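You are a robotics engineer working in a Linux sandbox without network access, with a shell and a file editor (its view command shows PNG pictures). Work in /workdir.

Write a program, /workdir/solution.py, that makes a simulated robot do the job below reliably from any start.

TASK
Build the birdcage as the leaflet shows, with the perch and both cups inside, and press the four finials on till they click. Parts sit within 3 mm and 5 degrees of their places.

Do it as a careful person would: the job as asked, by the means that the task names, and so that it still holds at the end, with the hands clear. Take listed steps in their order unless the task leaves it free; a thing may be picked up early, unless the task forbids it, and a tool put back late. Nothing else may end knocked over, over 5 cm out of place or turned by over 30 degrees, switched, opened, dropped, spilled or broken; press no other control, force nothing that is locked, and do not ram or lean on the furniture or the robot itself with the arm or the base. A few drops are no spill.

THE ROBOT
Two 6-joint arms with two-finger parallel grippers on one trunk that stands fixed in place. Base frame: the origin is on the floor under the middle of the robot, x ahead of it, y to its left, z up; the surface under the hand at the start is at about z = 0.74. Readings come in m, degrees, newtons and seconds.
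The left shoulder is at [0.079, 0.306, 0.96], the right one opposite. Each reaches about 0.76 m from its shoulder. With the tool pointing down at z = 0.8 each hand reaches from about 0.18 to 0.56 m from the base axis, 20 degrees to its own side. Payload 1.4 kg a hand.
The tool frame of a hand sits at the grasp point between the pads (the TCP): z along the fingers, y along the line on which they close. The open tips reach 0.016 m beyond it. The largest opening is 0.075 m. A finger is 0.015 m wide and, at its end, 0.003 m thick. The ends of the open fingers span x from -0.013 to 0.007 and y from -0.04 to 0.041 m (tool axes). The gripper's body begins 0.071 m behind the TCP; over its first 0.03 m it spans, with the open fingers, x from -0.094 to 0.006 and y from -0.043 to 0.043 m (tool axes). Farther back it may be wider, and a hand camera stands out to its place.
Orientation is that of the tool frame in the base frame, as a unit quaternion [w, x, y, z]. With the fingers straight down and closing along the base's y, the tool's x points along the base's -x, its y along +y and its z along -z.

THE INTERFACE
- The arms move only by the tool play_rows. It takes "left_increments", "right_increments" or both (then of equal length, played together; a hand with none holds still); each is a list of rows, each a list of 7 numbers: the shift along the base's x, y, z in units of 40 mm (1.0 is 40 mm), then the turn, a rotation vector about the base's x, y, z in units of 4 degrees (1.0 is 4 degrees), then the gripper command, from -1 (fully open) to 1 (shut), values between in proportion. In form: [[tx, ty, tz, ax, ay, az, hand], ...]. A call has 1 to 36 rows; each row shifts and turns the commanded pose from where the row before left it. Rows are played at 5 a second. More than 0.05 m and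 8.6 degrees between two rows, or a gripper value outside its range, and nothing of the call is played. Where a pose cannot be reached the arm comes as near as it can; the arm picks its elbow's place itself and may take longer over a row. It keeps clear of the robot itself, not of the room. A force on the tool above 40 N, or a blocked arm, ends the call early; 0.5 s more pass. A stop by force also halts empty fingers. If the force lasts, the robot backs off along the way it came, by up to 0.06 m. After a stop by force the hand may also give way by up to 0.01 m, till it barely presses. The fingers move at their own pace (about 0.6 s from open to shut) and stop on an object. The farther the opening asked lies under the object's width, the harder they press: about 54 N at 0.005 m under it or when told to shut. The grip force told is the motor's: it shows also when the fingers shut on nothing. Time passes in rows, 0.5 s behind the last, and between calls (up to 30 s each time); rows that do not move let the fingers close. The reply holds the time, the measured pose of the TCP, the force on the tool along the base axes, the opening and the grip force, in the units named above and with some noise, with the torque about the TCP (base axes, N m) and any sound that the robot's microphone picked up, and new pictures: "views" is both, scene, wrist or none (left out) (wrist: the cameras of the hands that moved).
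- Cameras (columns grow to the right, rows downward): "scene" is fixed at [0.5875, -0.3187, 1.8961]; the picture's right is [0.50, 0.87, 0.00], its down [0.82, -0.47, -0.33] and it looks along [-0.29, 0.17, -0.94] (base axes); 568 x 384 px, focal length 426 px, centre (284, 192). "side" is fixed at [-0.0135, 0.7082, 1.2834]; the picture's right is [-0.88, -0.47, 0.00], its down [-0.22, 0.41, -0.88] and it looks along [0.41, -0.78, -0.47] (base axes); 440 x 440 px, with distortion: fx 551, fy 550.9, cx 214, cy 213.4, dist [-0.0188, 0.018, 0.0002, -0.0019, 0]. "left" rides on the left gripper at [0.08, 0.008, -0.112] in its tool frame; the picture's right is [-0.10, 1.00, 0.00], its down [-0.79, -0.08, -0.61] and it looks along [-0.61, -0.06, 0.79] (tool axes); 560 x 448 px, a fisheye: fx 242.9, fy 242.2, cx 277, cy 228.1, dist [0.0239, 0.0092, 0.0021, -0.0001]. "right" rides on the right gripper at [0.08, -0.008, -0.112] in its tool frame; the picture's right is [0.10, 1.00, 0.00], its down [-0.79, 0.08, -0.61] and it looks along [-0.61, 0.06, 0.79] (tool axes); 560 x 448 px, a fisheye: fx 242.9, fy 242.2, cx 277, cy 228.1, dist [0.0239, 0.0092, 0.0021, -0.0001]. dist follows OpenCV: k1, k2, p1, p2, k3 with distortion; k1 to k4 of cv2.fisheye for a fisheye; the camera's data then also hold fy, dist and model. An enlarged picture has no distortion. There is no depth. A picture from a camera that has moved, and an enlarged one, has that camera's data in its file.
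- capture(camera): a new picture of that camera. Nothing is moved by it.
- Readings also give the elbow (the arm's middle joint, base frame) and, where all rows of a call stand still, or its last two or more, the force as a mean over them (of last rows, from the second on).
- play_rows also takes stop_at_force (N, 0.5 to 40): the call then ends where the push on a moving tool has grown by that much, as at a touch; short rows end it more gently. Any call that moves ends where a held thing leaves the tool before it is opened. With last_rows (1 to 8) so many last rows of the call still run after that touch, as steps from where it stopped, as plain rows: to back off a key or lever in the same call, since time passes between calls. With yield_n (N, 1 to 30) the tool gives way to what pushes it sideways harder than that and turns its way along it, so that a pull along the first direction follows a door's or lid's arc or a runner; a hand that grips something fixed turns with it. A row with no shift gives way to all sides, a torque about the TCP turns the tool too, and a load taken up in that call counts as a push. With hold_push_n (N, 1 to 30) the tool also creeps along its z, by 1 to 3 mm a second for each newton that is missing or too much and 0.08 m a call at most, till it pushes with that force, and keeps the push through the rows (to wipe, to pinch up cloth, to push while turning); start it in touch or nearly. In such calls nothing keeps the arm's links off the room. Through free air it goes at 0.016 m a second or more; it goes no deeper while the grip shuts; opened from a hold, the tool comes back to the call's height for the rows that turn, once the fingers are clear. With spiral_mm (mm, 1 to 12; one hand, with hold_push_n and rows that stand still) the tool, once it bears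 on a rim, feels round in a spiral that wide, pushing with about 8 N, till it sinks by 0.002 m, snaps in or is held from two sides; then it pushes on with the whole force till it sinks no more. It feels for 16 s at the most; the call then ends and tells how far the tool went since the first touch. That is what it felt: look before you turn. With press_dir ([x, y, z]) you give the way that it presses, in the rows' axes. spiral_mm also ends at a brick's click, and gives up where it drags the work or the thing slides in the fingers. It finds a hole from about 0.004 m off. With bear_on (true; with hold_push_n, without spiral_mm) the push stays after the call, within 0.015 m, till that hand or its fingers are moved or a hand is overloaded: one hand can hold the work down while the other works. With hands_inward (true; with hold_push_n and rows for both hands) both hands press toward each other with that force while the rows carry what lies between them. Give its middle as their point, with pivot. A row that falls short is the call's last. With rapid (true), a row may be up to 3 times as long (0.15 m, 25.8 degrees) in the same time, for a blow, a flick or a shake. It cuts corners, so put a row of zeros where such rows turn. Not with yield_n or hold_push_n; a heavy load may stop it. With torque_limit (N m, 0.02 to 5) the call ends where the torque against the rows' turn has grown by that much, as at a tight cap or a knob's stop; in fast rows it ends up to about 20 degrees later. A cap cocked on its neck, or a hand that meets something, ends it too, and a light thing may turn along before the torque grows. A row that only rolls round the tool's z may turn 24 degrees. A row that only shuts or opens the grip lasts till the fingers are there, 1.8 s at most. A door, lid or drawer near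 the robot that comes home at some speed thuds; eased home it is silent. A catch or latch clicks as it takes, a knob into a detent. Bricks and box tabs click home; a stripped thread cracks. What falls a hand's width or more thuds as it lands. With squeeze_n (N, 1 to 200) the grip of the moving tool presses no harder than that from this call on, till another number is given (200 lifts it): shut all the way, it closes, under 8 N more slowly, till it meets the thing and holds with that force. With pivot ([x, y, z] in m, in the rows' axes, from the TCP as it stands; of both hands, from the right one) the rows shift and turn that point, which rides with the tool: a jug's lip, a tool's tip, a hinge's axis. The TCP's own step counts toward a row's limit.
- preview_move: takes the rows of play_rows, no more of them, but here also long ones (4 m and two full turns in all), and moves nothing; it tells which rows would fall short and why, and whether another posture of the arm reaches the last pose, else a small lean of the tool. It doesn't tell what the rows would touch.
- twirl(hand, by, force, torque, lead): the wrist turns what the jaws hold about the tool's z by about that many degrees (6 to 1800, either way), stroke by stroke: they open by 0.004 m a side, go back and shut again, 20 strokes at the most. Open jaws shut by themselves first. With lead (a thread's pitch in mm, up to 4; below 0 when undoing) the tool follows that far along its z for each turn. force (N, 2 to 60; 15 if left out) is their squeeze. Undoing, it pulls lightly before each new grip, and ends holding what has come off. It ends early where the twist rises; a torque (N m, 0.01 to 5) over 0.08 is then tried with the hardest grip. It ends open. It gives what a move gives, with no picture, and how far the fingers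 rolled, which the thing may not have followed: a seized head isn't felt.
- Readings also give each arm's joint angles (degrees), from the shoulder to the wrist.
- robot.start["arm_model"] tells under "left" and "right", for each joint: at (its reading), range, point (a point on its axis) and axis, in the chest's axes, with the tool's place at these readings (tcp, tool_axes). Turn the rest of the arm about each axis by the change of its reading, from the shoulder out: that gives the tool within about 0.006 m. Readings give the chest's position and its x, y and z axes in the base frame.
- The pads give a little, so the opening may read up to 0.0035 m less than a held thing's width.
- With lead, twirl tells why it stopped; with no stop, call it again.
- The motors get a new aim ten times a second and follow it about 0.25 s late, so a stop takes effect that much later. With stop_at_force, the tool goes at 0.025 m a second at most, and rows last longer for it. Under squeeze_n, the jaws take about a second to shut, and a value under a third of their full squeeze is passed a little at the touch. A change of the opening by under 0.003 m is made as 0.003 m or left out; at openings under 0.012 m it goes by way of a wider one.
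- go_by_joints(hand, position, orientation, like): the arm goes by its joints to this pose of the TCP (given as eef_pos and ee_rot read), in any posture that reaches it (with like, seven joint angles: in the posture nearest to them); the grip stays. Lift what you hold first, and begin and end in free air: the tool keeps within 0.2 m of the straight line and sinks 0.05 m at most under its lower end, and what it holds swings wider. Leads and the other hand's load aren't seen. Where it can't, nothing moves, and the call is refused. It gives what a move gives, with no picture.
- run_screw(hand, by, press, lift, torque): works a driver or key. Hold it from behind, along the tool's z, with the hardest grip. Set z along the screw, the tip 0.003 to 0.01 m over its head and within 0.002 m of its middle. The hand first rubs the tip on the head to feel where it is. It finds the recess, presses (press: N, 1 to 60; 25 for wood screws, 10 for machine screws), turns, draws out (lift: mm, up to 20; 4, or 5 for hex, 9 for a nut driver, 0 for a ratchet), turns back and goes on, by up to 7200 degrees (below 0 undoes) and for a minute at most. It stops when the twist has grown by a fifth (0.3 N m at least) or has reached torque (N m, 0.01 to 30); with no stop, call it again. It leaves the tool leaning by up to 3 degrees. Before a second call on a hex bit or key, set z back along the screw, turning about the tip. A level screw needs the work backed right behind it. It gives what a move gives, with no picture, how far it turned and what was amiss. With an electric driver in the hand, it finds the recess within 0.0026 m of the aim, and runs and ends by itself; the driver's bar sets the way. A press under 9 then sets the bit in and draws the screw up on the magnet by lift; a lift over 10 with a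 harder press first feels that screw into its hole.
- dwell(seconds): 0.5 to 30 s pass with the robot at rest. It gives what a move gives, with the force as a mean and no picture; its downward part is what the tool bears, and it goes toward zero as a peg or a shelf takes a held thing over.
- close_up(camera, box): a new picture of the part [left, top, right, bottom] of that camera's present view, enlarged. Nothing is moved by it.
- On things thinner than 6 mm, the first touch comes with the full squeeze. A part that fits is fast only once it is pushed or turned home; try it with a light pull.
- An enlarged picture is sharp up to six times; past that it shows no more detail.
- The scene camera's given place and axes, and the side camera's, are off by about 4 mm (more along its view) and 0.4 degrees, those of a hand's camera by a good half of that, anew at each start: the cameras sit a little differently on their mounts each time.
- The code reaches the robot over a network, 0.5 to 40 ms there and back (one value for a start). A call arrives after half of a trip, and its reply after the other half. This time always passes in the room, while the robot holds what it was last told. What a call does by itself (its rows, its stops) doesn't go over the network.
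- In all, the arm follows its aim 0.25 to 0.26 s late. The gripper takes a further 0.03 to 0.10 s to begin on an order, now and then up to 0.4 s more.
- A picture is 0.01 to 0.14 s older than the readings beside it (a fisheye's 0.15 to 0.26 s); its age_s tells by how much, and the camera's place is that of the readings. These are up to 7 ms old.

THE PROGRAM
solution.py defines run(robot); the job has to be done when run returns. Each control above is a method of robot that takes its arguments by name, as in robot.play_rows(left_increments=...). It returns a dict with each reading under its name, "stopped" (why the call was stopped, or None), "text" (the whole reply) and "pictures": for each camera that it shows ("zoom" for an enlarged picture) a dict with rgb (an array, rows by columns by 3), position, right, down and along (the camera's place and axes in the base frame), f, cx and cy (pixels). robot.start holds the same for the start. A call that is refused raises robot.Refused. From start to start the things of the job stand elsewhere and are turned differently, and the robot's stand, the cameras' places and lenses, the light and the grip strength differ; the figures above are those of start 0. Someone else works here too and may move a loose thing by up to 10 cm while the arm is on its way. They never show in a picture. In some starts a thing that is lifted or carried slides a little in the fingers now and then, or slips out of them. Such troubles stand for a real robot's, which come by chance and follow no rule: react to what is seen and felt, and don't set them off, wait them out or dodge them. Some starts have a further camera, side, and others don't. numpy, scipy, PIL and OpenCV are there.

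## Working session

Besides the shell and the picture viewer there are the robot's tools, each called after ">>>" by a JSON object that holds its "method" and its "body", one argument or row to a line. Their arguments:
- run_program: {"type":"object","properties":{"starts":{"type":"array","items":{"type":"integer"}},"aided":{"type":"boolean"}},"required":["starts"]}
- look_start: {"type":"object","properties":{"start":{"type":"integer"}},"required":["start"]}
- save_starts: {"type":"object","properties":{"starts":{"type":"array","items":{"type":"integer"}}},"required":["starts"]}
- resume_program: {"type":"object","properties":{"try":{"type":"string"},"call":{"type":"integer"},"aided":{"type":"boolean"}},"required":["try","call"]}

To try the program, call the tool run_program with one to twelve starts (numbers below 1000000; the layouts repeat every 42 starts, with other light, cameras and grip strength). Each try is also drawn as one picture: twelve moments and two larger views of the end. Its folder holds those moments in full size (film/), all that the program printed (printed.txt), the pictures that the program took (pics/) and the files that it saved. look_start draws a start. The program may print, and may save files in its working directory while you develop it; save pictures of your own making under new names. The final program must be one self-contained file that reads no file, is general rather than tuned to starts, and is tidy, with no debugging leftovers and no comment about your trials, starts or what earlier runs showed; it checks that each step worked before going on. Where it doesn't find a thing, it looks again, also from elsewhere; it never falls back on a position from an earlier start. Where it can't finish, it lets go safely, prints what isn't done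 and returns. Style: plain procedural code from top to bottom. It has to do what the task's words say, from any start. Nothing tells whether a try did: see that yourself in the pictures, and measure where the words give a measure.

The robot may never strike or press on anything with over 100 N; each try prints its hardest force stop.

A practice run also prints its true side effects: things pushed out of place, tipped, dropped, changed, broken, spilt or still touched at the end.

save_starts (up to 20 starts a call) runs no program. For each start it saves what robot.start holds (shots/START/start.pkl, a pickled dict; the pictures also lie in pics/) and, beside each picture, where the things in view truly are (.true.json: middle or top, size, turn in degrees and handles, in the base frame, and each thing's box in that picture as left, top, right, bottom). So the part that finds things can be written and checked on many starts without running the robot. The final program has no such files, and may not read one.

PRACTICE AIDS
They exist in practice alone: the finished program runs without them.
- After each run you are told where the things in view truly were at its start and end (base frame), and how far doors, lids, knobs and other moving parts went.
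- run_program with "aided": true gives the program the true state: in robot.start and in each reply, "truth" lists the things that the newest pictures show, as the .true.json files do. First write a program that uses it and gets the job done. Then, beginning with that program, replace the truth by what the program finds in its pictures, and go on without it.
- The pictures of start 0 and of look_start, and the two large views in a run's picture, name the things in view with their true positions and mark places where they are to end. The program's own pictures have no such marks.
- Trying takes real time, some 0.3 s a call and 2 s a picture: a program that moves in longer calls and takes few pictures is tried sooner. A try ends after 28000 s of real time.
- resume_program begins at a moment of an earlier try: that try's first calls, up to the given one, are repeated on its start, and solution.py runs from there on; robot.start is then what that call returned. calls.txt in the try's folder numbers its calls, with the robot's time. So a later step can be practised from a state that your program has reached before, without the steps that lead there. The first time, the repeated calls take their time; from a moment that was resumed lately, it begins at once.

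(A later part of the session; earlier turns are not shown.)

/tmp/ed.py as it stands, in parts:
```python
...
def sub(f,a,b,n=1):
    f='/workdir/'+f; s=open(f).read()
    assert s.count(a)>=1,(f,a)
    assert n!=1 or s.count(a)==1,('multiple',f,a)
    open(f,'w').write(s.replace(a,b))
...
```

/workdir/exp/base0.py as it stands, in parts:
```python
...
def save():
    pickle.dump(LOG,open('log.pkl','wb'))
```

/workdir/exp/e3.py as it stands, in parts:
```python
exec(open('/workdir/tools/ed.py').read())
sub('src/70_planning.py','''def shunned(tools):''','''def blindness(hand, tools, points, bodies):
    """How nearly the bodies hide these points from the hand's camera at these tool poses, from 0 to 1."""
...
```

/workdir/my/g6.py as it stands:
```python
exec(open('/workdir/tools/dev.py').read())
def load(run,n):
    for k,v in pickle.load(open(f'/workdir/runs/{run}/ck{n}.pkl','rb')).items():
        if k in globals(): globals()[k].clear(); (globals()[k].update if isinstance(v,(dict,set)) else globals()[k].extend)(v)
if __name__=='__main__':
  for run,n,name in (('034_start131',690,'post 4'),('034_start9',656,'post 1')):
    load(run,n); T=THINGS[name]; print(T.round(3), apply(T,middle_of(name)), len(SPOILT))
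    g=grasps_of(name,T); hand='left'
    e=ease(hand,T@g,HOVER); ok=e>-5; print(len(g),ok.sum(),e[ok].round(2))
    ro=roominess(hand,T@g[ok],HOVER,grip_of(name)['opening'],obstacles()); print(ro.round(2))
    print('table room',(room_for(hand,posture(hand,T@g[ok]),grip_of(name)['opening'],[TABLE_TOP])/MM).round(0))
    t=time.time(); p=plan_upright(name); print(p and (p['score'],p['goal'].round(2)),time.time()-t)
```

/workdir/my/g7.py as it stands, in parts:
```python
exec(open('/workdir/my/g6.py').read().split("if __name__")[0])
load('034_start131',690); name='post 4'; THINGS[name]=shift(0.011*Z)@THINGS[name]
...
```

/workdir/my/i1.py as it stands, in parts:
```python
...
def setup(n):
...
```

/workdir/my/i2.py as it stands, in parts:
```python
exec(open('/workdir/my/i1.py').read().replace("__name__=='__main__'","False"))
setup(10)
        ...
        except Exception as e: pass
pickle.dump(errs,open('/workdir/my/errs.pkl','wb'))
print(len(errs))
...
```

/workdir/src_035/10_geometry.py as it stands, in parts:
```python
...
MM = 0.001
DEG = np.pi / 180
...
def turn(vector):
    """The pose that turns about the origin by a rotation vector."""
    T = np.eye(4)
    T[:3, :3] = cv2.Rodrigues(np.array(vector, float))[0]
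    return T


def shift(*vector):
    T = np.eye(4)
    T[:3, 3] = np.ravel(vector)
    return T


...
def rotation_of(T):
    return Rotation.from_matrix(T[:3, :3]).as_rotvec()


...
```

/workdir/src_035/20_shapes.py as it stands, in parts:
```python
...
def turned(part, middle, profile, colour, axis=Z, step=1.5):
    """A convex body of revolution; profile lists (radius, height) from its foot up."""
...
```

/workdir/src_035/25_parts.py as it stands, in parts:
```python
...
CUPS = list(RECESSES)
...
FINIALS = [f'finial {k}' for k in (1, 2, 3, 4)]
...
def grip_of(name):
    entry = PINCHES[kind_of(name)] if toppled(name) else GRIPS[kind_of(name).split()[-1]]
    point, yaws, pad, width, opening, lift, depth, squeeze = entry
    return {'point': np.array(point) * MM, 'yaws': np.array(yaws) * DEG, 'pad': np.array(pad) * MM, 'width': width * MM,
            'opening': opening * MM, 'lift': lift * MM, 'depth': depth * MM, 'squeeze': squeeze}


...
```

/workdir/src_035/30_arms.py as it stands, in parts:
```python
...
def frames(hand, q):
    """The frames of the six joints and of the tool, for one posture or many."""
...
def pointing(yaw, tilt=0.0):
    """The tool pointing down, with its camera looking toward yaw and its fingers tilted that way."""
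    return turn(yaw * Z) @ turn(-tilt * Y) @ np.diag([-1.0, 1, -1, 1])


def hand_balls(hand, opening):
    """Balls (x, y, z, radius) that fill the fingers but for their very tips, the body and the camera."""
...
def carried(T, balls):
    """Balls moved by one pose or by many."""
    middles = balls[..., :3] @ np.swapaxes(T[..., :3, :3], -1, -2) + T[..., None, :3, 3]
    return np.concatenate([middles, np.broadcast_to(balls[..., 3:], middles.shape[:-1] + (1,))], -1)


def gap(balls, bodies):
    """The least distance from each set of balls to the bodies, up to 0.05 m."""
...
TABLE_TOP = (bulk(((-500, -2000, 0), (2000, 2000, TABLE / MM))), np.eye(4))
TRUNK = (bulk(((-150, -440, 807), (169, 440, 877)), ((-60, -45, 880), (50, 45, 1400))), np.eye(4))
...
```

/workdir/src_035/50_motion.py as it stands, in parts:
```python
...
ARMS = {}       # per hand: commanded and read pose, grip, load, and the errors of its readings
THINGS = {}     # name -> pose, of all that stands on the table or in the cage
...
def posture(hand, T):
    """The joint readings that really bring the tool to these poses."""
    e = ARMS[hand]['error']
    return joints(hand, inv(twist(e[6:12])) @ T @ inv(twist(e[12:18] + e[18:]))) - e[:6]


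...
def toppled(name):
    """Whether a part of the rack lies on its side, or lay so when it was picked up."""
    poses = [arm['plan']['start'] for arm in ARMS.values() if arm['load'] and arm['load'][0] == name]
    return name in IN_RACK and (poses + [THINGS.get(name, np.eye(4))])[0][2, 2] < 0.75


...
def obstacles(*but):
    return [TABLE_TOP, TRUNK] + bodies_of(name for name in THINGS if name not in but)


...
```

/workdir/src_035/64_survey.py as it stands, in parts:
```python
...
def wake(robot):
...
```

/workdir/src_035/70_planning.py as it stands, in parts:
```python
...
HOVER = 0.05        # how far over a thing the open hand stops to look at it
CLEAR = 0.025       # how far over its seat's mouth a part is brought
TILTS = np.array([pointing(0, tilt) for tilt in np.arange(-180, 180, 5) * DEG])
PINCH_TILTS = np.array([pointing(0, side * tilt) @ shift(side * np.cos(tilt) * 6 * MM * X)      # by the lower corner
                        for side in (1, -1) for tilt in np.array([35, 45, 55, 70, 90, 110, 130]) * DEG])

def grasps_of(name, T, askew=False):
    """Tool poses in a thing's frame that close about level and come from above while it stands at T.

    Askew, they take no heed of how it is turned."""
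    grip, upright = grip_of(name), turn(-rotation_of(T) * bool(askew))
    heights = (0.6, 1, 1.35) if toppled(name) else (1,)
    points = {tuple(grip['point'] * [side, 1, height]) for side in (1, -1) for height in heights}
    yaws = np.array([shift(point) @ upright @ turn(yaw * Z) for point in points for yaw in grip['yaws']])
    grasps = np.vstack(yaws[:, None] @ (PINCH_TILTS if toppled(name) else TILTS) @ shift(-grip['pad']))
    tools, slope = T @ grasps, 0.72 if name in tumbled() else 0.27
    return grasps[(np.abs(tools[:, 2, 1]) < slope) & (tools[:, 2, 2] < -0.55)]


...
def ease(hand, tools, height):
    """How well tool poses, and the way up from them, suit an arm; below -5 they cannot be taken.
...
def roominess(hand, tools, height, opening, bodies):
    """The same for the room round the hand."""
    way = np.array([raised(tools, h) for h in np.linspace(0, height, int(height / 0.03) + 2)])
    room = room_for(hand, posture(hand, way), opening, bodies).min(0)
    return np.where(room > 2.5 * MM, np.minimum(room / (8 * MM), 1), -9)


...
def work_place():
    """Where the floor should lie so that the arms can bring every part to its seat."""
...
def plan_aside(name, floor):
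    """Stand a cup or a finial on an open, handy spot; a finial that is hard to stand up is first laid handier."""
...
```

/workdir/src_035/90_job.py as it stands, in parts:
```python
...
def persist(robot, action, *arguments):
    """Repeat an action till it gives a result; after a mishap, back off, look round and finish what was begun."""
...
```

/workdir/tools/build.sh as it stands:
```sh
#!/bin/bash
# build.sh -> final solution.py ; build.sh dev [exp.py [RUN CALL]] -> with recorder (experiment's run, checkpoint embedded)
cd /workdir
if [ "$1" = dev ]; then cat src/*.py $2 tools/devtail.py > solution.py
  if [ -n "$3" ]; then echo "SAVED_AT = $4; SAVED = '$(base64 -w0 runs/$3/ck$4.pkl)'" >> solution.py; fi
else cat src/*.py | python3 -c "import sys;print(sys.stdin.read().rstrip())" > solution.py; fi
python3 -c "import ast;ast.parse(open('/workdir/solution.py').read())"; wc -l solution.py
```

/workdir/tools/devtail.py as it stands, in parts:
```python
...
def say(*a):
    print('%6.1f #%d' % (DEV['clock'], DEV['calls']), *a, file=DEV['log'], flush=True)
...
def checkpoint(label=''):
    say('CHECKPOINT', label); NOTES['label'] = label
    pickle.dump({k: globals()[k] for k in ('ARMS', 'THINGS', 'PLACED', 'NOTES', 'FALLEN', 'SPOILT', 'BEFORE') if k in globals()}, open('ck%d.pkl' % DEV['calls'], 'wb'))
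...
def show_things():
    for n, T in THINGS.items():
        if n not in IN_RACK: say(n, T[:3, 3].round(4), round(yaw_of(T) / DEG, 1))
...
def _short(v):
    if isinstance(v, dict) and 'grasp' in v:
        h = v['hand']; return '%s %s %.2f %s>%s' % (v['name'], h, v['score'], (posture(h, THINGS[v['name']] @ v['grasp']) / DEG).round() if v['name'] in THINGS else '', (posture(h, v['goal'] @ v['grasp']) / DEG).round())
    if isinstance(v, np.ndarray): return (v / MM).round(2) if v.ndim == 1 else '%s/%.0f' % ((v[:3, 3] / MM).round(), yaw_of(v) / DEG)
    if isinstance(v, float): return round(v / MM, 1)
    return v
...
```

View /workdir/runs/036_start134/film.png

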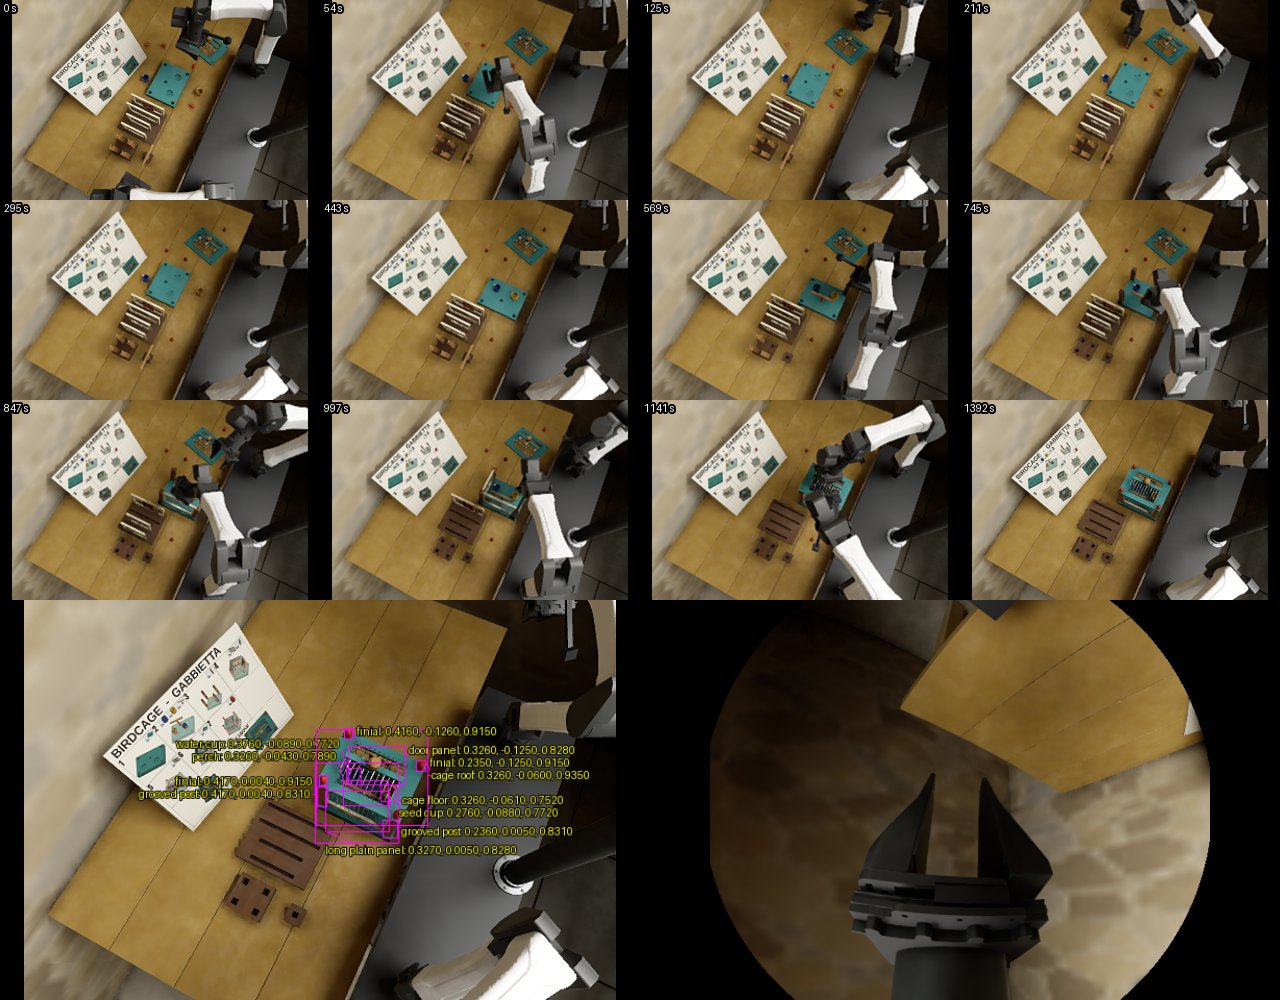

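```bash
cd /workdir && cat > tools/ends.py <<'EOF'
import sys,glob
from PIL import Image
ims=[Image.open(sorted(glob.glob(f'/workdir/runs/{r}/film/*.png'))[-1]).convert('RGB') for r in sys.argv[1:]]
w,h=ims[0].size
out=Image.new('RGB',(w*2,h*((len(ims)+1)//2)))
for k,im in enumerate(ims): out.paste(im,(k%2*w,k//2*h))
out.save('/workdir/my/ends.png'); print(out.size)
EOF
python3 tools/ends.py 036_start134 036_start135 036_start136 036_start137
cat > exp/near.py <<'EOF'
def run(robot):
    wake(robot)
    persist(robot, learn_arms)
    goal = work_place()
    checkpoint('lay')
    for name in FINIALS + CUPS:
        say(name, _short(THINGS[name]), _short(plan_aside(name, goal)))
EOF
tools/build.sh dev exp/near.py
```

```text
(1280, 800)
2479 solution.py
```

View /workdir/my/ends.png

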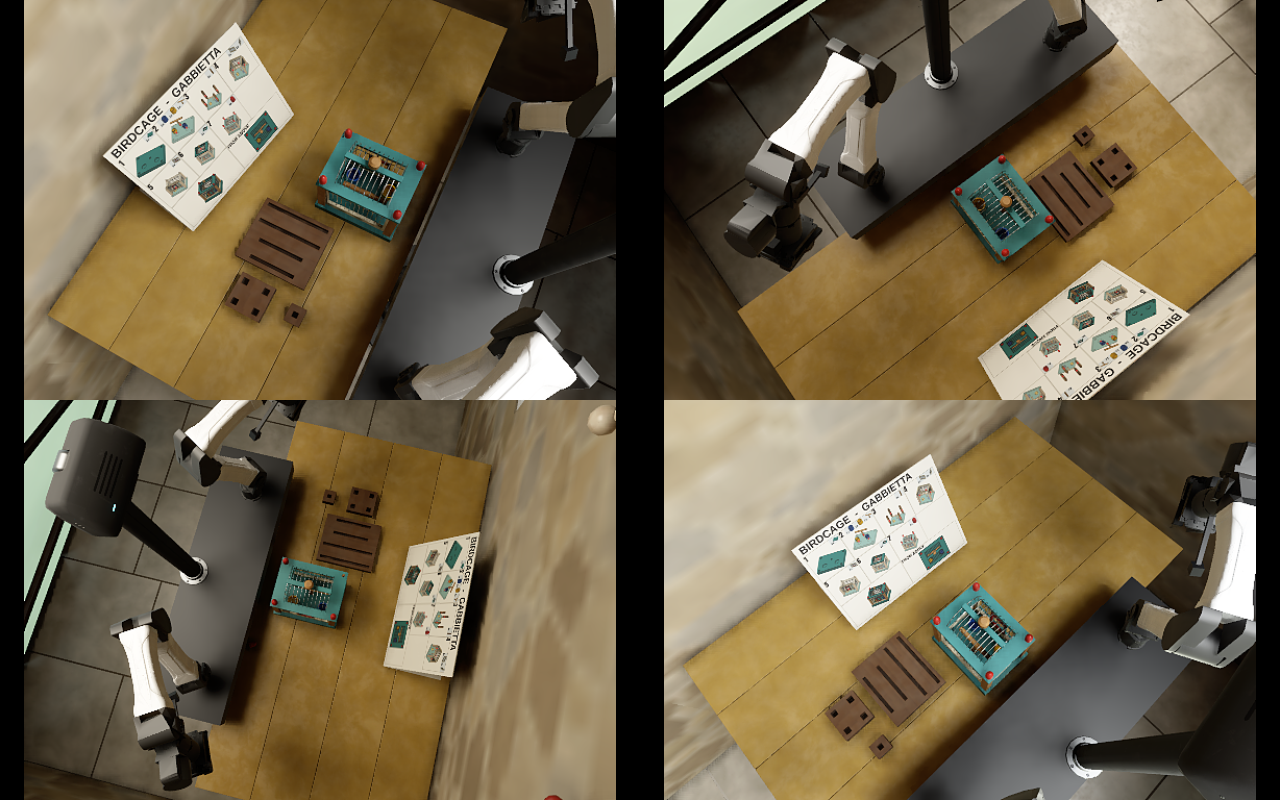

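>>> {"method": "run_program", "body": {
  "starts": [136,107],
  "aided": true
}}

```text
start 136: the program ran to its end; ended at 71 s after 28 calls; force stops 0; side effects: none; picture: runs/037_start136/film.png
truly, at the start (base frame, m): cage floor middle [0.319, 0.04, 0.752], turned -10.0 degrees; grooved post middle [0.387, 0.421, 0.829], turned -90.0 degrees; grooved post middle [0.443, 0.421, 0.829], turned -90.0 degrees; grooved post middle [0.387, 0.369, 0.829], turned -90.0 degrees; grooved post middle [0.443, 0.369, 0.829], turned -90.0 degrees; perch middle [0.3, 0.385, 0.787], turned -90.0 degrees; seed cup middle [0.57, -0.038, 0.756], turned 12.0 degrees; water cup middle [0.499, -0.13, 0.756], turned 119.0 degrees; short panel middle [0.405, 0.309, 0.81], turned 0.0 degrees; short panel middle [0.405, 0.263, 0.81], turned 0.0 degrees; long plain panel middle [0.405, 0.217, 0.81], turned 0.0 degrees; door panel middle [0.405, 0.171, 0.81], turned 0.0 degrees; cage roof middle [0.535, -0.389, 0.78], turned 172.0 degrees; finial middle [0.272, -0.151, 0.749], turned 43.0 degrees; finial middle [0.368, -0.217, 0.749], turned 160.0 degrees; finial middle [0.351, -0.166, 0.749], turned -91.0 degrees
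truly, at the end (base frame, m): cage floor middle [0.319, 0.04, 0.752], turned -10.0 degrees; grooved post middle [0.387, 0.421, 0.829], turned -90.0 degrees; grooved post middle [0.443, 0.421, 0.829], turned -90.0 degrees; grooved post middle [0.387, 0.369, 0.829], turned -90.0 degrees; grooved post middle [0.443, 0.369, 0.829], turned -90.0 degrees; perch middle [0.3, 0.385, 0.787], turned -90.0 degrees; seed cup middle [0.57, -0.038, 0.756], turned 12.0 degrees; water cup middle [0.499, -0.13, 0.756], turned 119.0 degrees; short panel middle [0.405, 0.309, 0.81], turned 0.0 degrees; short panel middle [0.405, 0.263, 0.81], turned 0.0 degrees; long plain panel middle [0.405, 0.217, 0.81], turned 0.0 degrees; door panel middle [0.405, 0.171, 0.81], turned 0.0 degrees; cage roof middle [0.535, -0.389, 0.78], turned 172.0 degrees; finial middle [0.272, -0.151, 0.749], turned 43.0 degrees; finial middle [0.368, -0.217, 0.749], turned 160.0 degrees; finial middle [0.351, -0.166, 0.749], turned -91.0 degrees
clock 71.3 calls 28 cpu 64

start 107: the program ran to its end; ended at 70 s after 30 calls; force stops 0; side effects: none; picture: runs/037_start107/film.png
truly, at the start (base frame, m): cage floor middle [0.382, -0.165, 0.752], turned -87.0 degrees; grooved post middle [0.387, 0.371, 0.829], turned -90.0 degrees; grooved post middle [0.443, 0.371, 0.829], turned -90.0 degrees; grooved post middle [0.387, 0.319, 0.829], turned -90.0 degrees; grooved post middle [0.443, 0.319, 0.829], turned -90.0 degrees; perch middle [0.3, 0.335, 0.787], turned -90.0 degrees; seed cup middle [0.337, 0.05, 0.756], turned -41.0 degrees; water cup middle [0.491, -0.013, 0.756], turned -5.0 degrees; short panel middle [0.405, 0.259, 0.81], turned 0.0 degrees; short panel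 middle [0.405, 0.213, 0.81], turned 0.0 degrees; long plain panel middle [0.405, 0.167, 0.81], turned 0.0 degrees; door panel middle [0.405, 0.121, 0.81], turned 0.0 degrees; cage roof middle [0.504, -0.448, 0.78], turned -59.0 degrees; finial middle [0.553, -0.05, 0.749], turned 117.0 degrees; finial middle [0.185, -0.286, 0.749], turned -176.0 degrees; finial middle [0.55, -0.145, 0.749], turned -70.0 degrees
truly, at the end (base frame, m): cage floor middle [0.382, -0.165, 0.752], turned -87.0 degrees; grooved post middle [0.387, 0.371, 0.829], turned -90.0 degrees; grooved post middle [0.443, 0.371, 0.829], turned -90.0 degrees; grooved post middle [0.387, 0.319, 0.829], turned -90.0 degrees; grooved post middle [0.443, 0.319, 0.829], turned -90.0 degrees; perch middle [0.3, 0.335, 0.787], turned -90.0 degrees; seed cup middle [0.337, 0.05, 0.756], turned -41.0 degrees; water cup middle [0.491, -0.013, 0.756], turned -5.0 degrees; short panel middle [0.405, 0.259, 0.81], turned 0.0 degrees; short panel middle [0.405, 0.213, 0.81], turned 0.0 degrees; long plain panel middle [0.405, 0.167, 0.81], turned 0.0 degrees; door panel middle [0.405, 0.121, 0.81], turned 0.0 degrees; cage roof middle [0.504, -0.448, 0.78], turned -59.0 degrees; finial middle [0.553, -0.05, 0.749], turned 117.0 degrees; finial middle [0.185, -0.286, 0.749], turned -176.0 degrees; finial middle [0.55, -0.145, 0.749], turned -70.0 degrees
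clock 69.9 calls 30 cpu 79
```

```bash
cd /workdir && for s in 136 107; do grep -v "  fit" runs/037_start$s/dev.txt | cut -c1-220; done; ls runs/037_start136/ck*
```

```text
   7.6 #13 floor [0.3189 0.0356 0.74  ] -9.3
   7.6 #13 roof [ 0.5371 -0.3931  0.74  ] 171.7
   7.6 #13 leaflet [0.6103 0.0673 0.74  ] 0.2
   7.6 #13 rack [0.4044 0.1672 0.74  ] 0.1
   7.6 #13 water cup [ 0.4997 -0.1336  0.74  ] -0.0
   7.6 #13 finial 1 [ 0.2638 -0.1648  0.749 ] 42.8
   7.6 #13 finial 2 [ 0.3517 -0.1584  0.749 ] -91.0
   7.6 #13 finial 3 [ 0.3812 -0.2259  0.749 ] 160.9
   7.6 #13 finial 4 [ 0.1667 -0.1852  0.749 ] 35.4
   7.6 #13 seed cup [ 0.5701 -0.0413  0.74  ] 0.0
  71.3 #28 WORK [320.  20. 740.]/0
  71.3 #28 CHECKPOINT lay
  71.3 #28 finial 1 [ 264. -165.  749.]/43 finial 1 left 2.63 [-53.  61.  69.  46. -21. -93.]>[-63.  55.  89. -12. -22.  21.]
  71.3 #28 finial 2 [ 352. -158.  749.]/-91 finial 2 right 2.70 [  6.  29. 135.   6.  50. -79.]>[-17.  28. 146.  12.  28.  73.]
  71.3 #28 finial 3 [ 381. -226.  749.]/161 finial 3 right 2.42 [ 28.  21. 153. -33. -31.  38.]>[-13.  43. 115.  27.  34.  77.]
  71.3 #28 finial 4 [ 167. -185.  749.]/35 finial 4 right 1.13 [ 34.  43. 120.  46.  11.  17.]>[-26.  48. 106.  44.  28.  51.]
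  71.3 #28 seed cup [570. -41. 740.]/0 seed cup right 3.80 [29. 58. 68. 21. -7. 14.]>[ 26.  54.  75.  27.  22. -43.]
  71.3 #28 water cup [ 500. -134.  740.]/-0 water cup right 3.99 [21. 52. 76. 40. -6. 37.]>[23. 49. 81. 42. -9. 69.]
  71.3 #28 cpu 63.66399812400001
   7.0 #13 floor [ 0.3804 -0.16    0.74  ] -86.9
   7.0 #13 roof [ 0.5032 -0.4442  0.74  ] 121.1
   7.0 #13 leaflet [ 0.6055 -0.0684  0.74  ] -0.3
   7.0 #13 rack [0.4033 0.1279 0.74  ] 0.0
   7.0 #13 water cup [ 0.4902 -0.0071  0.74  ] 0.1
   7.0 #13 finial 1 [ 0.5583 -0.055   0.749 ] 117.2
   7.0 #13 finial 2 [ 0.5456 -0.127   0.749 ] -70.7
   7.0 #13 finial 3 [ 0.2   -0.22   0.749] -70.9
   7.0 #13 finial 4 [ 0.1945 -0.2807  0.749 ] -176.5
   7.0 #13 seed cup [0.335  0.0569 0.74  ] 0.1
  69.9 #30 WORK [320. -20. 740.]/0
  69.9 #30 CHECKPOINT lay
  69.9 #30 finial 1 [558. -55. 749.]/117 finial 1 left 2.47 [-30.  64.  67.  10. -26.  24.]>[-49.  36. 125.  39.  12.  38.]
  69.9 #30 finial 2 [ 546. -127.  749.]/-71 finial 2 right 1.77 [ 22.  54.  78.  34.   3. -88.]>[ -3.  17. 148.   1.  -4. -64.]
  69.9 #30 finial 3 [ 200. -220.  749.]/-71 finial 3 right 2.04 [-11.  24. 151.  19.  19.  57.]>[-32.  26. 137.  20.  43. -93.]
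  69.9 #30 finial 4 [ 195. -281.  749.]/-177 finial 4 right 1.49 [  6.  38. 129.  44.  -1.   2.]>[  7.  29. 145.  11. -31. -82.]
  69.9 #30 seed cup [335.  57. 740.]/0 seed cup left 3.92 [-40.  36. 106.  29.   1. -25.]>[-45.  18. 137.  17.  -8.  29.]
  69.9 #30 water cup [490.  -7. 740.]/0 water cup left 3.88 [-36.  57.  69.  31.   5. -20.]>[-32.  49.  84.  23.   4. -16.]
  69.9 #30 cpu 78.801421632
runs/037_start136/ck28.pkl
```

```bash
cd /workdir && head -c 1200 runs/036_start136/calls.txt; echo; wc -l runs/036_start136/calls.txt; grep -n -i "stop" runs/036_start136/calls.txt | grep -v stop_at_force | head; cat runs/036_start136/printed.txt | tail -5
```

```text
1 3.4 s play_rows
2 7.4 s play_rows
3 7.4 s capture
4 9.5 s close_up
5 16.1 s close_up
6 18.1 s close_up
7 21.5 s close_up
8 22.2 s close_up
9 22.8 s close_up
10 23.2 s close_up
11 23.6 s close_up
12 23.9 s close_up
13 28.3 s close_up
14 33.3 s play_rows
15 33.3 s capture
16 37.7 s play_rows
17 37.8 s capture
18 42.7 s play_rows
19 42.7 s capture
20 49.5 s play_rows
21 54.5 s play_rows
22 54.5 s capture
23 60.9 s play_rows
24 61.0 s capture
25 66.7 s play_rows
26 66.8 s capture
27 72.5 s play_rows
28 72.5 s capture
29 104.8 s play_rows
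30 104.8 s capture
31 104.9 s close_up
32 105.4 s capture
33 105.4 s close_up
34 107.1 s play_rows
35 107.1 s capture
36 107.1 s close_up
37 109.1 s play_rows
38 109.8 s play_rows
39 110.5 s play_rows
40 111.3 s play_rows
41 112.2 s play_rows
42 113.7 s play_rows
43 119.7 s play_rows
44 119.7 s capture
45 121.6 s play_rows
46 122.5 s play_rows
47 123.7 s play_rows
48 124.6 s play_rows
49 126.1 s play_rows
50 126.1 s capture
51 126.1 s close_up
52 135.6 s play_rows
53 140.9 s play_rows
54 140.9 s capture
55 141.0 s close_up
56 141.5 s capture
57 141.5 s close_up
58 143.2 s play_rows
59 143.2 s capture
60 143.2 s close_up
61 145.3 s play_rows
62 146.2 
893 runs/036_start136/calls.txt
Given up: out of reach: finial 4. Not fitted: finial 4
```

```bash
cd /workdir && cat > my/i3.py <<'EOF'
exec(open('/workdir/my/g6.py').read().replace("__name__=='__main__'","False"))
load('037_start136',28)
name='finial 4'
print(ARMS['right']['error'][:6]/DEG, ARMS['right']['error'][6:]*1000)
T0=THINGS[name].copy()
for dx in (0.006,0.003,0,-0.003,-0.006,-0.01,-0.015):
  T=THINGS[name]=shift(dx*X)@T0
  for askew in (0,.011):
    hand='right'
    g=grasps_of(name,T,askew); e=ease(hand,T@g,HOVER); g=g[e>-5]; e=e[e>-5]
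    ro=roominess(hand,T@g,HOVER,.032+askew,obstacles())
    k=(e+ro).argmax(); q=posture(hand,T@g[k])
    print(dx,askew,(e+ro>-4).sum(),round(e[k],2),round(ro[k],2),((frames(hand,q)[-1]-T@g[k])[:3,3]/MM).round(), gap(carried(frames(hand,q)[-1],hand_balls(hand,.04)),[TRUNK])/MM, gap(carried(T@g[k],hand_balls(hand,.04)),[TRUNK])/MM, gap(carried(T@g[k],hand_balls(hand,.04)),[TABLE_TOP])/MM)
EOF
python3 my/i3.py
```

```text
[-0.2215  0.4672  0.4332  2.409   0.3389 -1.5732] [12.7378 -5.2067  0.9636 -1.3705 -3.4479  3.2054 -0.7006  0.2037  1.4731  5.8372  0.0203 -2.4109  0.249   0.0399  0.2229  2.7512  3.4061  0.4159]
0.006 0 0 0.97 -9.0 [-1. 15.  0.] -26.633152374417747 -22.0 12.000000000000012
0.006 0.011 2 0.47 0.47 [-0. 11. -6.] -0.8528527725122705 9.177507441783396 4.786419421583423
0.003 0 0 0.96 -9.0 [-1. 15.  0.] -26.64055571021238 -22.0 12.000000000000012
0.003 0.011 2 0.47 0.41 [-0. 11. -6.] -2.8766584401071076 7.043070089902015 4.786419421583423
0 0 0 0.94 -9.0 [-1. 15.  0.] -26.64680305028031 -22.0 12.000000000000012
0 0.011 1 0.47 0.36 [-0. 11. -6.] -4.629309033956818 5.067421251114333 4.786419421583423
-0.003 0 0 0.93 -9.0 [-1. 15. -1.] -20.79772826871549 -18.405495831134587 11.022260320234569
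-0.003 0.011 0 0.94 -9.0 [-2. 16.  0.] -37.82588271617236 -33.72961982939816 12.000000000000012
-0.006 0 0 0.93 -9.0 [-1. 15. -1.] -23.81703574669915 -21.40549583113459 11.022260320234569
-0.006 0.011 0 0.93 -9.0 [ 0. 14. -1.] -20.40911991537784 -15.779891754595134 11.022260320234569
-0.01 0 0 0.93 -9.0 [-1. 15. -1.] -27.49411557133995 -25.405495831134594 11.022260320234569
-0.01 0.011 0 0.93 -9.0 [ 0. 14. -1.] -20.393172247486802 -15.779891754595134 11.022260320234569
-0.015 0 0 0.93 -9.0 [-1. 15. -1.] -31.0115200762915 -27.43933558460247 11.022260320234569
-0.015 0.011 0 0.93 -9.0 [-1. 15. -1.] -27.663073776016166 -27.02496701871614 11.022260320234569
```

```bash
cd /workdir && cat > my/i4.py <<'EOF'
exec(open('/workdir/my/i1.py').read().replace("__name__=='__main__'","False"))
setup(10)
errs=pickle.load(open('/workdir/my/errs.pkl','rb'))[::2]
name='finial 4'; hand='right'; grip=grip_of(name)
for k in list(THINGS):
    if k!='floor': del THINGS[k]
for y in (-0.18,-0.3,-0.05):
 for step,dx,dz in ((5,0,0),(1.5,0,0),(1.5,3,0),(1.5,3,1),(1.5,4,1)):
  res=[]
  G=np.array([pointing(a*DEG,t*DEG)@shift(-grip['pad']) for a in range(-45,50,15) for t in np.arange(-45,-20,step)])
  for nm,E in errs:
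    for h in E: ARMS[h]['error']=E[h]*np.r_[np.ones(18),np.zeros(6)]
    for x in np.arange(0.15,0.21,0.002):
        tools=shift(x+dx*MM,y,.749+dz*MM)@G
        e=ease(hand,tools,HOVER); tools=tools[e>-5]
        if len(tools) and roominess(hand,tools,HOVER,0.043,obstacles()).max()>0: break
    res.append(x)
  print(y,step,dx,dz,np.percentile(res,[10,50,75,90,100]).round(3))
EOF
python3 my/i4.py
```

```text
-0.18 5 0 0 [0.17  0.17  0.17  0.172 0.188]
-0.18 1.5 0 0 [0.166 0.166 0.166 0.167 0.184]
-0.18 1.5 3 0 [0.162 0.162 0.162 0.165 0.18 ]
-0.18 1.5 3 1 [0.158 0.158 0.158 0.16  0.176]
-0.18 1.5 4 1 [0.156 0.156 0.156 0.159 0.176]
-0.3 5 0 0 [0.17  0.17  0.17  0.173 0.186]
-0.3 1.5 0 0 [0.166 0.166 0.166 0.167 0.182]
-0.3 1.5 3 0 [0.162 0.162 0.162 0.165 0.18 ]
-0.3 1.5 3 1 [0.158 0.158 0.158 0.16  0.176]
-0.3 1.5 4 1 [0.156 0.156 0.156 0.159 0.174]
-0.05 5 0 0 [0.178 0.178 0.178 0.178 0.188]
-0.05 1.5 0 0 [0.174 0.174 0.174 0.174 0.184]
-0.05 1.5 3 0 [0.17 0.17 0.17 0.17 0.18]
-0.05 1.5 3 1 [0.166 0.166 0.166 0.166 0.178]
-0.05 1.5 4 1 [0.164 0.164 0.164 0.164 0.176]
```

```bash
cd /workdir && python3 - <<'EOF'
exec(open('/workdir/tools/ed.py').read())
sub('src/70_planning.py',"""TILTS = np.array([pointing(0, tilt) for tilt in np.arange(-180, 180, 5) * DEG])
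""","""TILTS = np.array([pointing(0, tilt) for tilt in np.arange(-180, 180, 5) * DEG])
ASKEW_TILTS = np.array([pointing(0, tilt) for tilt in np.r_[-42:-30:1.5, -30:55:5] * DEG])      # also under the platform
""")
sub('src/70_planning.py','''    Askew, they take no heed of how it is turned."""
    grip, upright = grip_of(name), turn(-rotation_of(T) * bool(askew))
''','''    Askew, they take no heed of how it is turned, and hold it a little to the side that faces away from the robot."""
    grip, upright = grip_of(name), turn(-rotation_of(T)) @ shift(3 * MM, 0, MM) if askew else np.eye(4)
    tilts = PINCH_TILTS if toppled(name) else ASKEW_TILTS if askew else TILTS
''')
sub('src/70_planning.py',"(PINCH_TILTS if toppled(name) else TILTS) @","tilts @")
EOF
sed -n 1,24p src/70_planning.py
python3 my/i3.py
cat > exp/near.py <<'EOF'
def run(robot):
    wake(robot)
    persist(robot, learn_arms)
    persist(robot, lay_floor, work_place(), dict.fromkeys(FINIALS + CUPS, 0))
    show_things()
EOF
tools/build.sh dev exp/near.py
```

```text
# ---------------------------------------------------------------- choosing grasps and places

HOVER = 0.05        # how far over a thing the open hand stops to look at it
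CLEAR = 0.025       # how far over its seat's mouth a part is brought
TILTS = np.array([pointing(0, tilt) for tilt in np.arange(-180, 180, 5) * DEG])
ASKEW_TILTS = np.array([pointing(0, tilt) for tilt in np.r_[-42:-30:1.5, -30:55:5] * DEG])      # also under the platform
PINCH_TILTS = np.array([pointing(0, side * tilt) @ shift(side * np.cos(tilt) * 6 * MM * X)      # by the lower corner
                        for side in (1, -1) for tilt in np.array([35, 45, 55, 70, 90, 110, 130]) * DEG])


def grasps_of(name, T, askew=False):
    """Tool poses in a thing's frame that close about level and come from above while it stands at T.

    Askew, they take no heed of how it is turned, and hold it a little to the side that faces away from the robot."""
    grip, upright = grip_of(name), turn(-rotation_of(T)) @ shift(3 * MM, 0, MM) if askew else np.eye(4)
    tilts = PINCH_TILTS if toppled(name) else ASKEW_TILTS if askew else TILTS
    heights = (0.6, 1, 1.35) if toppled(name) else (1,)
    points = {tuple(grip['point'] * [side, 1, height]) for side in (1, -1) for height in heights}
    yaws = np.array([shift(point) @ upright @ turn(yaw * Z) for point in points for yaw in grip['yaws']])
    grasps = np.vstack(yaws[:, None] @ tilts @ shift(-grip['pad']))
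    tools, slope = T @ grasps, 0.72 if name in tumbled() else 0.27
    return grasps[(np.abs(tools[:, 2, 1]) < slope) & (tools[:, 2, 2] < -0.55)]


[-0.2215  0.4672  0.4332  2.409   0.3389 -1.5732] [12.7378 -5.2067  0.9636 -1.3705 -3.4479  3.2054 -0.7006  0.2037  1.4731  5.8372  0.0203 -2.4109  0.249   0.0399  0.2229  2.7512  3.4061  0.4159]
0.006 0 0 0.97 -9.0 [-1. 15.  0.] -26.633152374417747 -22.0 12.000000000000012
0.006 0.011 18 0.45 0.62 [-0. 11. -6.] 3.7487254801832 13.905407615465402 5.579447196657596
0.003 0 0 0.96 -9.0 [-1. 15.  0.] -26.64055571021238 -22.0 12.000000000000012
0.003 0.011 17 0.37 0.62 [-0. 11. -7.] 3.9901390651773534 14.280674716524617 5.270390982360264
0 0 0 0.94 -9.0 [-1. 15.  0.] -26.64680305028031 -22.0 12.000000000000012
0 0.011 13 0.45 0.48 [-0. 11. -6.] -0.7037874377827414 9.37446209292117 5.579447196657596
-0.003 0 0 0.93 -9.0 [-1. 15. -1.] -20.79772826871549 -18.405495831134587 11.022260320234569
-0.003 0.011 9 0.44 0.42 [-0. 11. -6.] -2.627566483723816 7.301058365627417 5.579447196657596
-0.006 0 0 0.93 -9.0 [-1. 15. -1.] -23.81703574669915 -21.40549583113459 11.022260320234569
-0.006 0.011 5 0.48 0.33 [-0. 11. -6.] -5.420114574589772 3.539834937264091 5.890162336936846
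-0.01 0 0 0.93 -9.0 [-1. 15. -1.] -27.49411557133995 -25.405495831134594 11.022260320234569
-0.01 0.011 2 0.45 0.32 [-0. 11. -6.] -5.858635159500528 3.1712361835766965 5.579447196657596
-0.015 0 0 0.93 -9.0 [-1. 15. -1.] -31.0115200762915 -27.43933558460247 11.022260320234569
-0.015 0.011 0 0.93 -9.0 [ 0. 14. -1.] -19.37503418076834 -14.779891754595132 12.022260320234569
2479 solution.py
```

>>> {"method": "run_program", "body": {
  "starts": [136,107,52,65],
  "aided": true
}}

```text
start 136: the program ran to its end; ended at 281 s after 179 calls; force stops 0; side effects: none; picture: runs/038_start136/film.png
truly, at the start (base frame, m): cage floor middle [0.319, 0.04, 0.752], turned -10.0 degrees; grooved post middle [0.387, 0.421, 0.829], turned -90.0 degrees; grooved post middle [0.443, 0.421, 0.829], turned -90.0 degrees; grooved post middle [0.387, 0.369, 0.829], turned -90.0 degrees; grooved post middle [0.443, 0.369, 0.829], turned -90.0 degrees; perch middle [0.3, 0.385, 0.787], turned -90.0 degrees; seed cup middle [0.57, -0.038, 0.756], turned 12.0 degrees; water cup middle [0.499, -0.13, 0.756], turned 119.0 degrees; short panel middle [0.405, 0.309, 0.81], turned 0.0 degrees; short panel middle [0.405, 0.263, 0.81], turned 0.0 degrees; long plain panel middle [0.405, 0.217, 0.81], turned 0.0 degrees; door panel middle [0.405, 0.171, 0.81], turned 0.0 degrees; cage roof middle [0.535, -0.389, 0.78], turned 172.0 degrees; finial middle [0.272, -0.151, 0.749], turned 43.0 degrees; finial middle [0.368, -0.217, 0.749], turned 160.0 degrees; finial middle [0.351, -0.166, 0.749], turned -91.0 degrees
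truly, at the end (base frame, m): cage floor middle [0.32, 0.024, 0.752], turned 0.0 degrees; grooved post middle [0.387, 0.421, 0.829], turned -90.0 degrees; grooved post middle [0.443, 0.421, 0.829], turned -90.0 degrees; grooved post middle [0.387, 0.369, 0.829], turned -90.0 degrees; grooved post middle [0.443, 0.369, 0.829], turned -90.0 degrees; perch middle [0.3, 0.385, 0.787], turned -90.0 degrees; seed cup middle [0.57, -0.038, 0.756], turned 12.0 degrees; water cup middle [0.499, -0.13, 0.756], turned 119.0 degrees; short panel middle [0.405, 0.309, 0.81], turned 0.0 degrees; short panel middle [0.405, 0.263, 0.81], turned 0.0 degrees; long plain panel middle [0.405, 0.217, 0.81], turned 0.0 degrees; door panel middle [0.405, 0.171, 0.81], turned 0.0 degrees; cage roof middle [0.535, -0.389, 0.78], turned 172.0 degrees; finial middle [0.286, -0.198, 0.752], turned -91.0 degrees; finial middle [0.406, -0.24, 0.752], turned -91.0 degrees; finial middle [0.288, -0.279, 0.752], turned -61.0 degrees
clock 281.0 calls 179 cpu 86

start 107: the program ran to its end; ended at 399 s after 271 calls; force stops 0; side effects: none; picture: runs/038_start107/film.png
truly, at the start (base frame, m): cage floor middle [0.382, -0.165, 0.752], turned -87.0 degrees; grooved post middle [0.387, 0.371, 0.829], turned -90.0 degrees; grooved post middle [0.443, 0.371, 0.829], turned -90.0 degrees; grooved post middle [0.387, 0.319, 0.829], turned -90.0 degrees; grooved post middle [0.443, 0.319, 0.829], turned -90.0 degrees; perch middle [0.3, 0.335, 0.787], turned -90.0 degrees; seed cup middle [0.337, 0.05, 0.756], turned -41.0 degrees; water cup middle [0.491, -0.013, 0.756], turned -5.0 degrees; short panel middle [0.405, 0.259, 0.81], turned 0.0 degrees; short panel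 middle [0.405, 0.213, 0.81], turned 0.0 degrees; long plain panel middle [0.405, 0.167, 0.81], turned 0.0 degrees; door panel middle [0.405, 0.121, 0.81], turned 0.0 degrees; cage roof middle [0.504, -0.448, 0.78], turned -59.0 degrees; finial middle [0.553, -0.05, 0.749], turned 117.0 degrees; finial middle [0.185, -0.286, 0.749], turned -176.0 degrees; finial middle [0.55, -0.145, 0.749], turned -70.0 degrees
truly, at the end (base frame, m): cage floor middle [0.322, -0.008, 0.752], turned 0.0 degrees; grooved post middle [0.387, 0.371, 0.829], turned -90.0 degrees; grooved post middle [0.443, 0.371, 0.829], turned -90.0 degrees; grooved post middle [0.387, 0.319, 0.829], turned -90.0 degrees; grooved post middle [0.443, 0.319, 0.829], turned -90.0 degrees; perch middle [0.3, 0.335, 0.787], turned -90.0 degrees; seed cup middle [0.562, 0.313, 0.756], turned -70.0 degrees; water cup middle [0.491, -0.013, 0.756], turned -5.0 degrees; short panel middle [0.405, 0.259, 0.81], turned 0.0 degrees; short panel middle [0.405, 0.213, 0.81], turned 0.0 degrees; long plain panel middle [0.405, 0.167, 0.81], turned 0.0 degrees; door panel middle [0.405, 0.121, 0.81], turned 0.0 degrees; cage roof middle [0.504, -0.448, 0.78], turned -59.0 degrees; finial middle [0.244, 0.195, 0.752], turned -93.0 degrees; finial middle [0.241, -0.561, 0.752], turned 163.0 degrees; finial middle [0.281, -0.398, 0.752], turned -76.0 degrees
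clock 398.9 calls 271 cpu 122

start 52: the program ran to its end; ended at 339 s after 206 calls; force stops 0; side effects: none; picture: runs/038_start52/film.png
truly, at the start (base frame, m): cage floor middle [0.319, 0.04, 0.752], turned -10.0 degrees; grooved post middle [0.387, 0.421, 0.829], turned -90.0 degrees; grooved post middle [0.443, 0.421, 0.829], turned -90.0 degrees; grooved post middle [0.387, 0.369, 0.829], turned -90.0 degrees; grooved post middle [0.443, 0.369, 0.829], turned -90.0 degrees; perch middle [0.3, 0.385, 0.787], turned -90.0 degrees; seed cup middle [0.57, -0.038, 0.756], turned 12.0 degrees; water cup middle [0.499, -0.13, 0.756], turned 119.0 degrees; short panel middle [0.405, 0.309, 0.81], turned 0.0 degrees; short panel middle [0.405, 0.263, 0.81], turned 0.0 degrees; long plain panel middle [0.405, 0.217, 0.81], turned 0.0 degrees; door panel middle [0.405, 0.171, 0.81], turned 0.0 degrees; cage roof middle [0.535, -0.389, 0.78], turned 172.0 degrees; finial middle [0.272, -0.151, 0.749], turned 43.0 degrees; finial middle [0.368, -0.217, 0.749], turned 160.0 degrees; finial middle [0.351, -0.166, 0.749], turned -91.0 degrees
truly, at the end (base frame, m): cage floor middle [0.32, 0.026, 0.752], turned 0.0 degrees; grooved post middle [0.387, 0.421, 0.829], turned -90.0 degrees; grooved post middle [0.443, 0.421, 0.829], turned -90.0 degrees; grooved post middle [0.387, 0.369, 0.829], turned -90.0 degrees; grooved post middle [0.443, 0.369, 0.829], turned -90.0 degrees; perch middle [0.3, 0.385, 0.787], turned -90.0 degrees; seed cup middle [0.57, -0.038, 0.756], turned 12.0 degrees; water cup middle [0.499, -0.13, 0.756], turned 119.0 degrees; short panel middle [0.405, 0.309, 0.81], turned 0.0 degrees; short panel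 middle [0.405, 0.263, 0.81], turned 0.0 degrees; long plain panel middle [0.405, 0.217, 0.81], turned 0.0 degrees; door panel middle [0.405, 0.171, 0.81], turned 0.0 degrees; cage roof middle [0.535, -0.389, 0.78], turned 172.0 degrees; finial middle [0.277, -0.19, 0.752], turned 129.0 degrees; finial middle [0.558, 0.366, 0.752], turned -77.0 degrees; finial middle [0.478, -0.228, 0.752], turned 120.0 degrees
clock 338.8 calls 206 cpu 98

start 65: the program ran to its end; ended at 457 s after 309 calls; force stops 0; side effects: none; picture: runs/038_start65/film.png
truly, at the start (base frame, m): cage floor middle [0.382, -0.165, 0.752], turned -87.0 degrees; grooved post middle [0.387, 0.371, 0.829], turned -90.0 degrees; grooved post middle [0.443, 0.371, 0.829], turned -90.0 degrees; grooved post middle [0.387, 0.319, 0.829], turned -90.0 degrees; grooved post middle [0.443, 0.319, 0.829], turned -90.0 degrees; perch middle [0.3, 0.335, 0.787], turned -90.0 degrees; seed cup middle [0.337, 0.05, 0.756], turned -41.0 degrees; water cup middle [0.491, -0.013, 0.756], turned -5.0 degrees; short panel middle [0.405, 0.259, 0.81], turned 0.0 degrees; short panel middle [0.405, 0.213, 0.81], turned 0.0 degrees; long plain panel middle [0.405, 0.167, 0.81], turned 0.0 degrees; door panel middle [0.405, 0.121, 0.81], turned 0.0 degrees; cage roof middle [0.504, -0.448, 0.78], turned -59.0 degrees; finial middle [0.553, -0.05, 0.749], turned 117.0 degrees; finial middle [0.185, -0.286, 0.749], turned -176.0 degrees; finial middle [0.55, -0.145, 0.749], turned -70.0 degrees
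truly, at the end (base frame, m): cage floor middle [0.324, -0.012, 0.752], turned 0.0 degrees; grooved post middle [0.387, 0.371, 0.829], turned -90.0 degrees; grooved post middle [0.443, 0.371, 0.829], turned -90.0 degrees; grooved post middle [0.387, 0.319, 0.829], turned -90.0 degrees; grooved post middle [0.443, 0.319, 0.829], turned -90.0 degrees; perch middle [0.3, 0.335, 0.787], turned -90.0 degrees; seed cup middle [0.285, 0.43, 0.756], turned 50.0 degrees; water cup middle [0.491, -0.013, 0.756], turned -5.0 degrees; short panel middle [0.405, 0.259, 0.81], turned 0.0 degrees; short panel middle [0.405, 0.213, 0.81], turned 0.0 degrees; long plain panel middle [0.405, 0.167, 0.81], turned 0.0 degrees; door panel middle [0.405, 0.121, 0.81], turned 0.0 degrees; cage roof middle [0.504, -0.448, 0.78], turned -59.0 degrees; finial middle [0.244, 0.19, 0.752], turned -92.0 degrees; finial middle [0.36, -0.526, 0.752], turned 76.0 degrees; finial middle [0.282, -0.409, 0.752], turned 71.0 degrees
clock 456.6 calls 309 cpu 136
```

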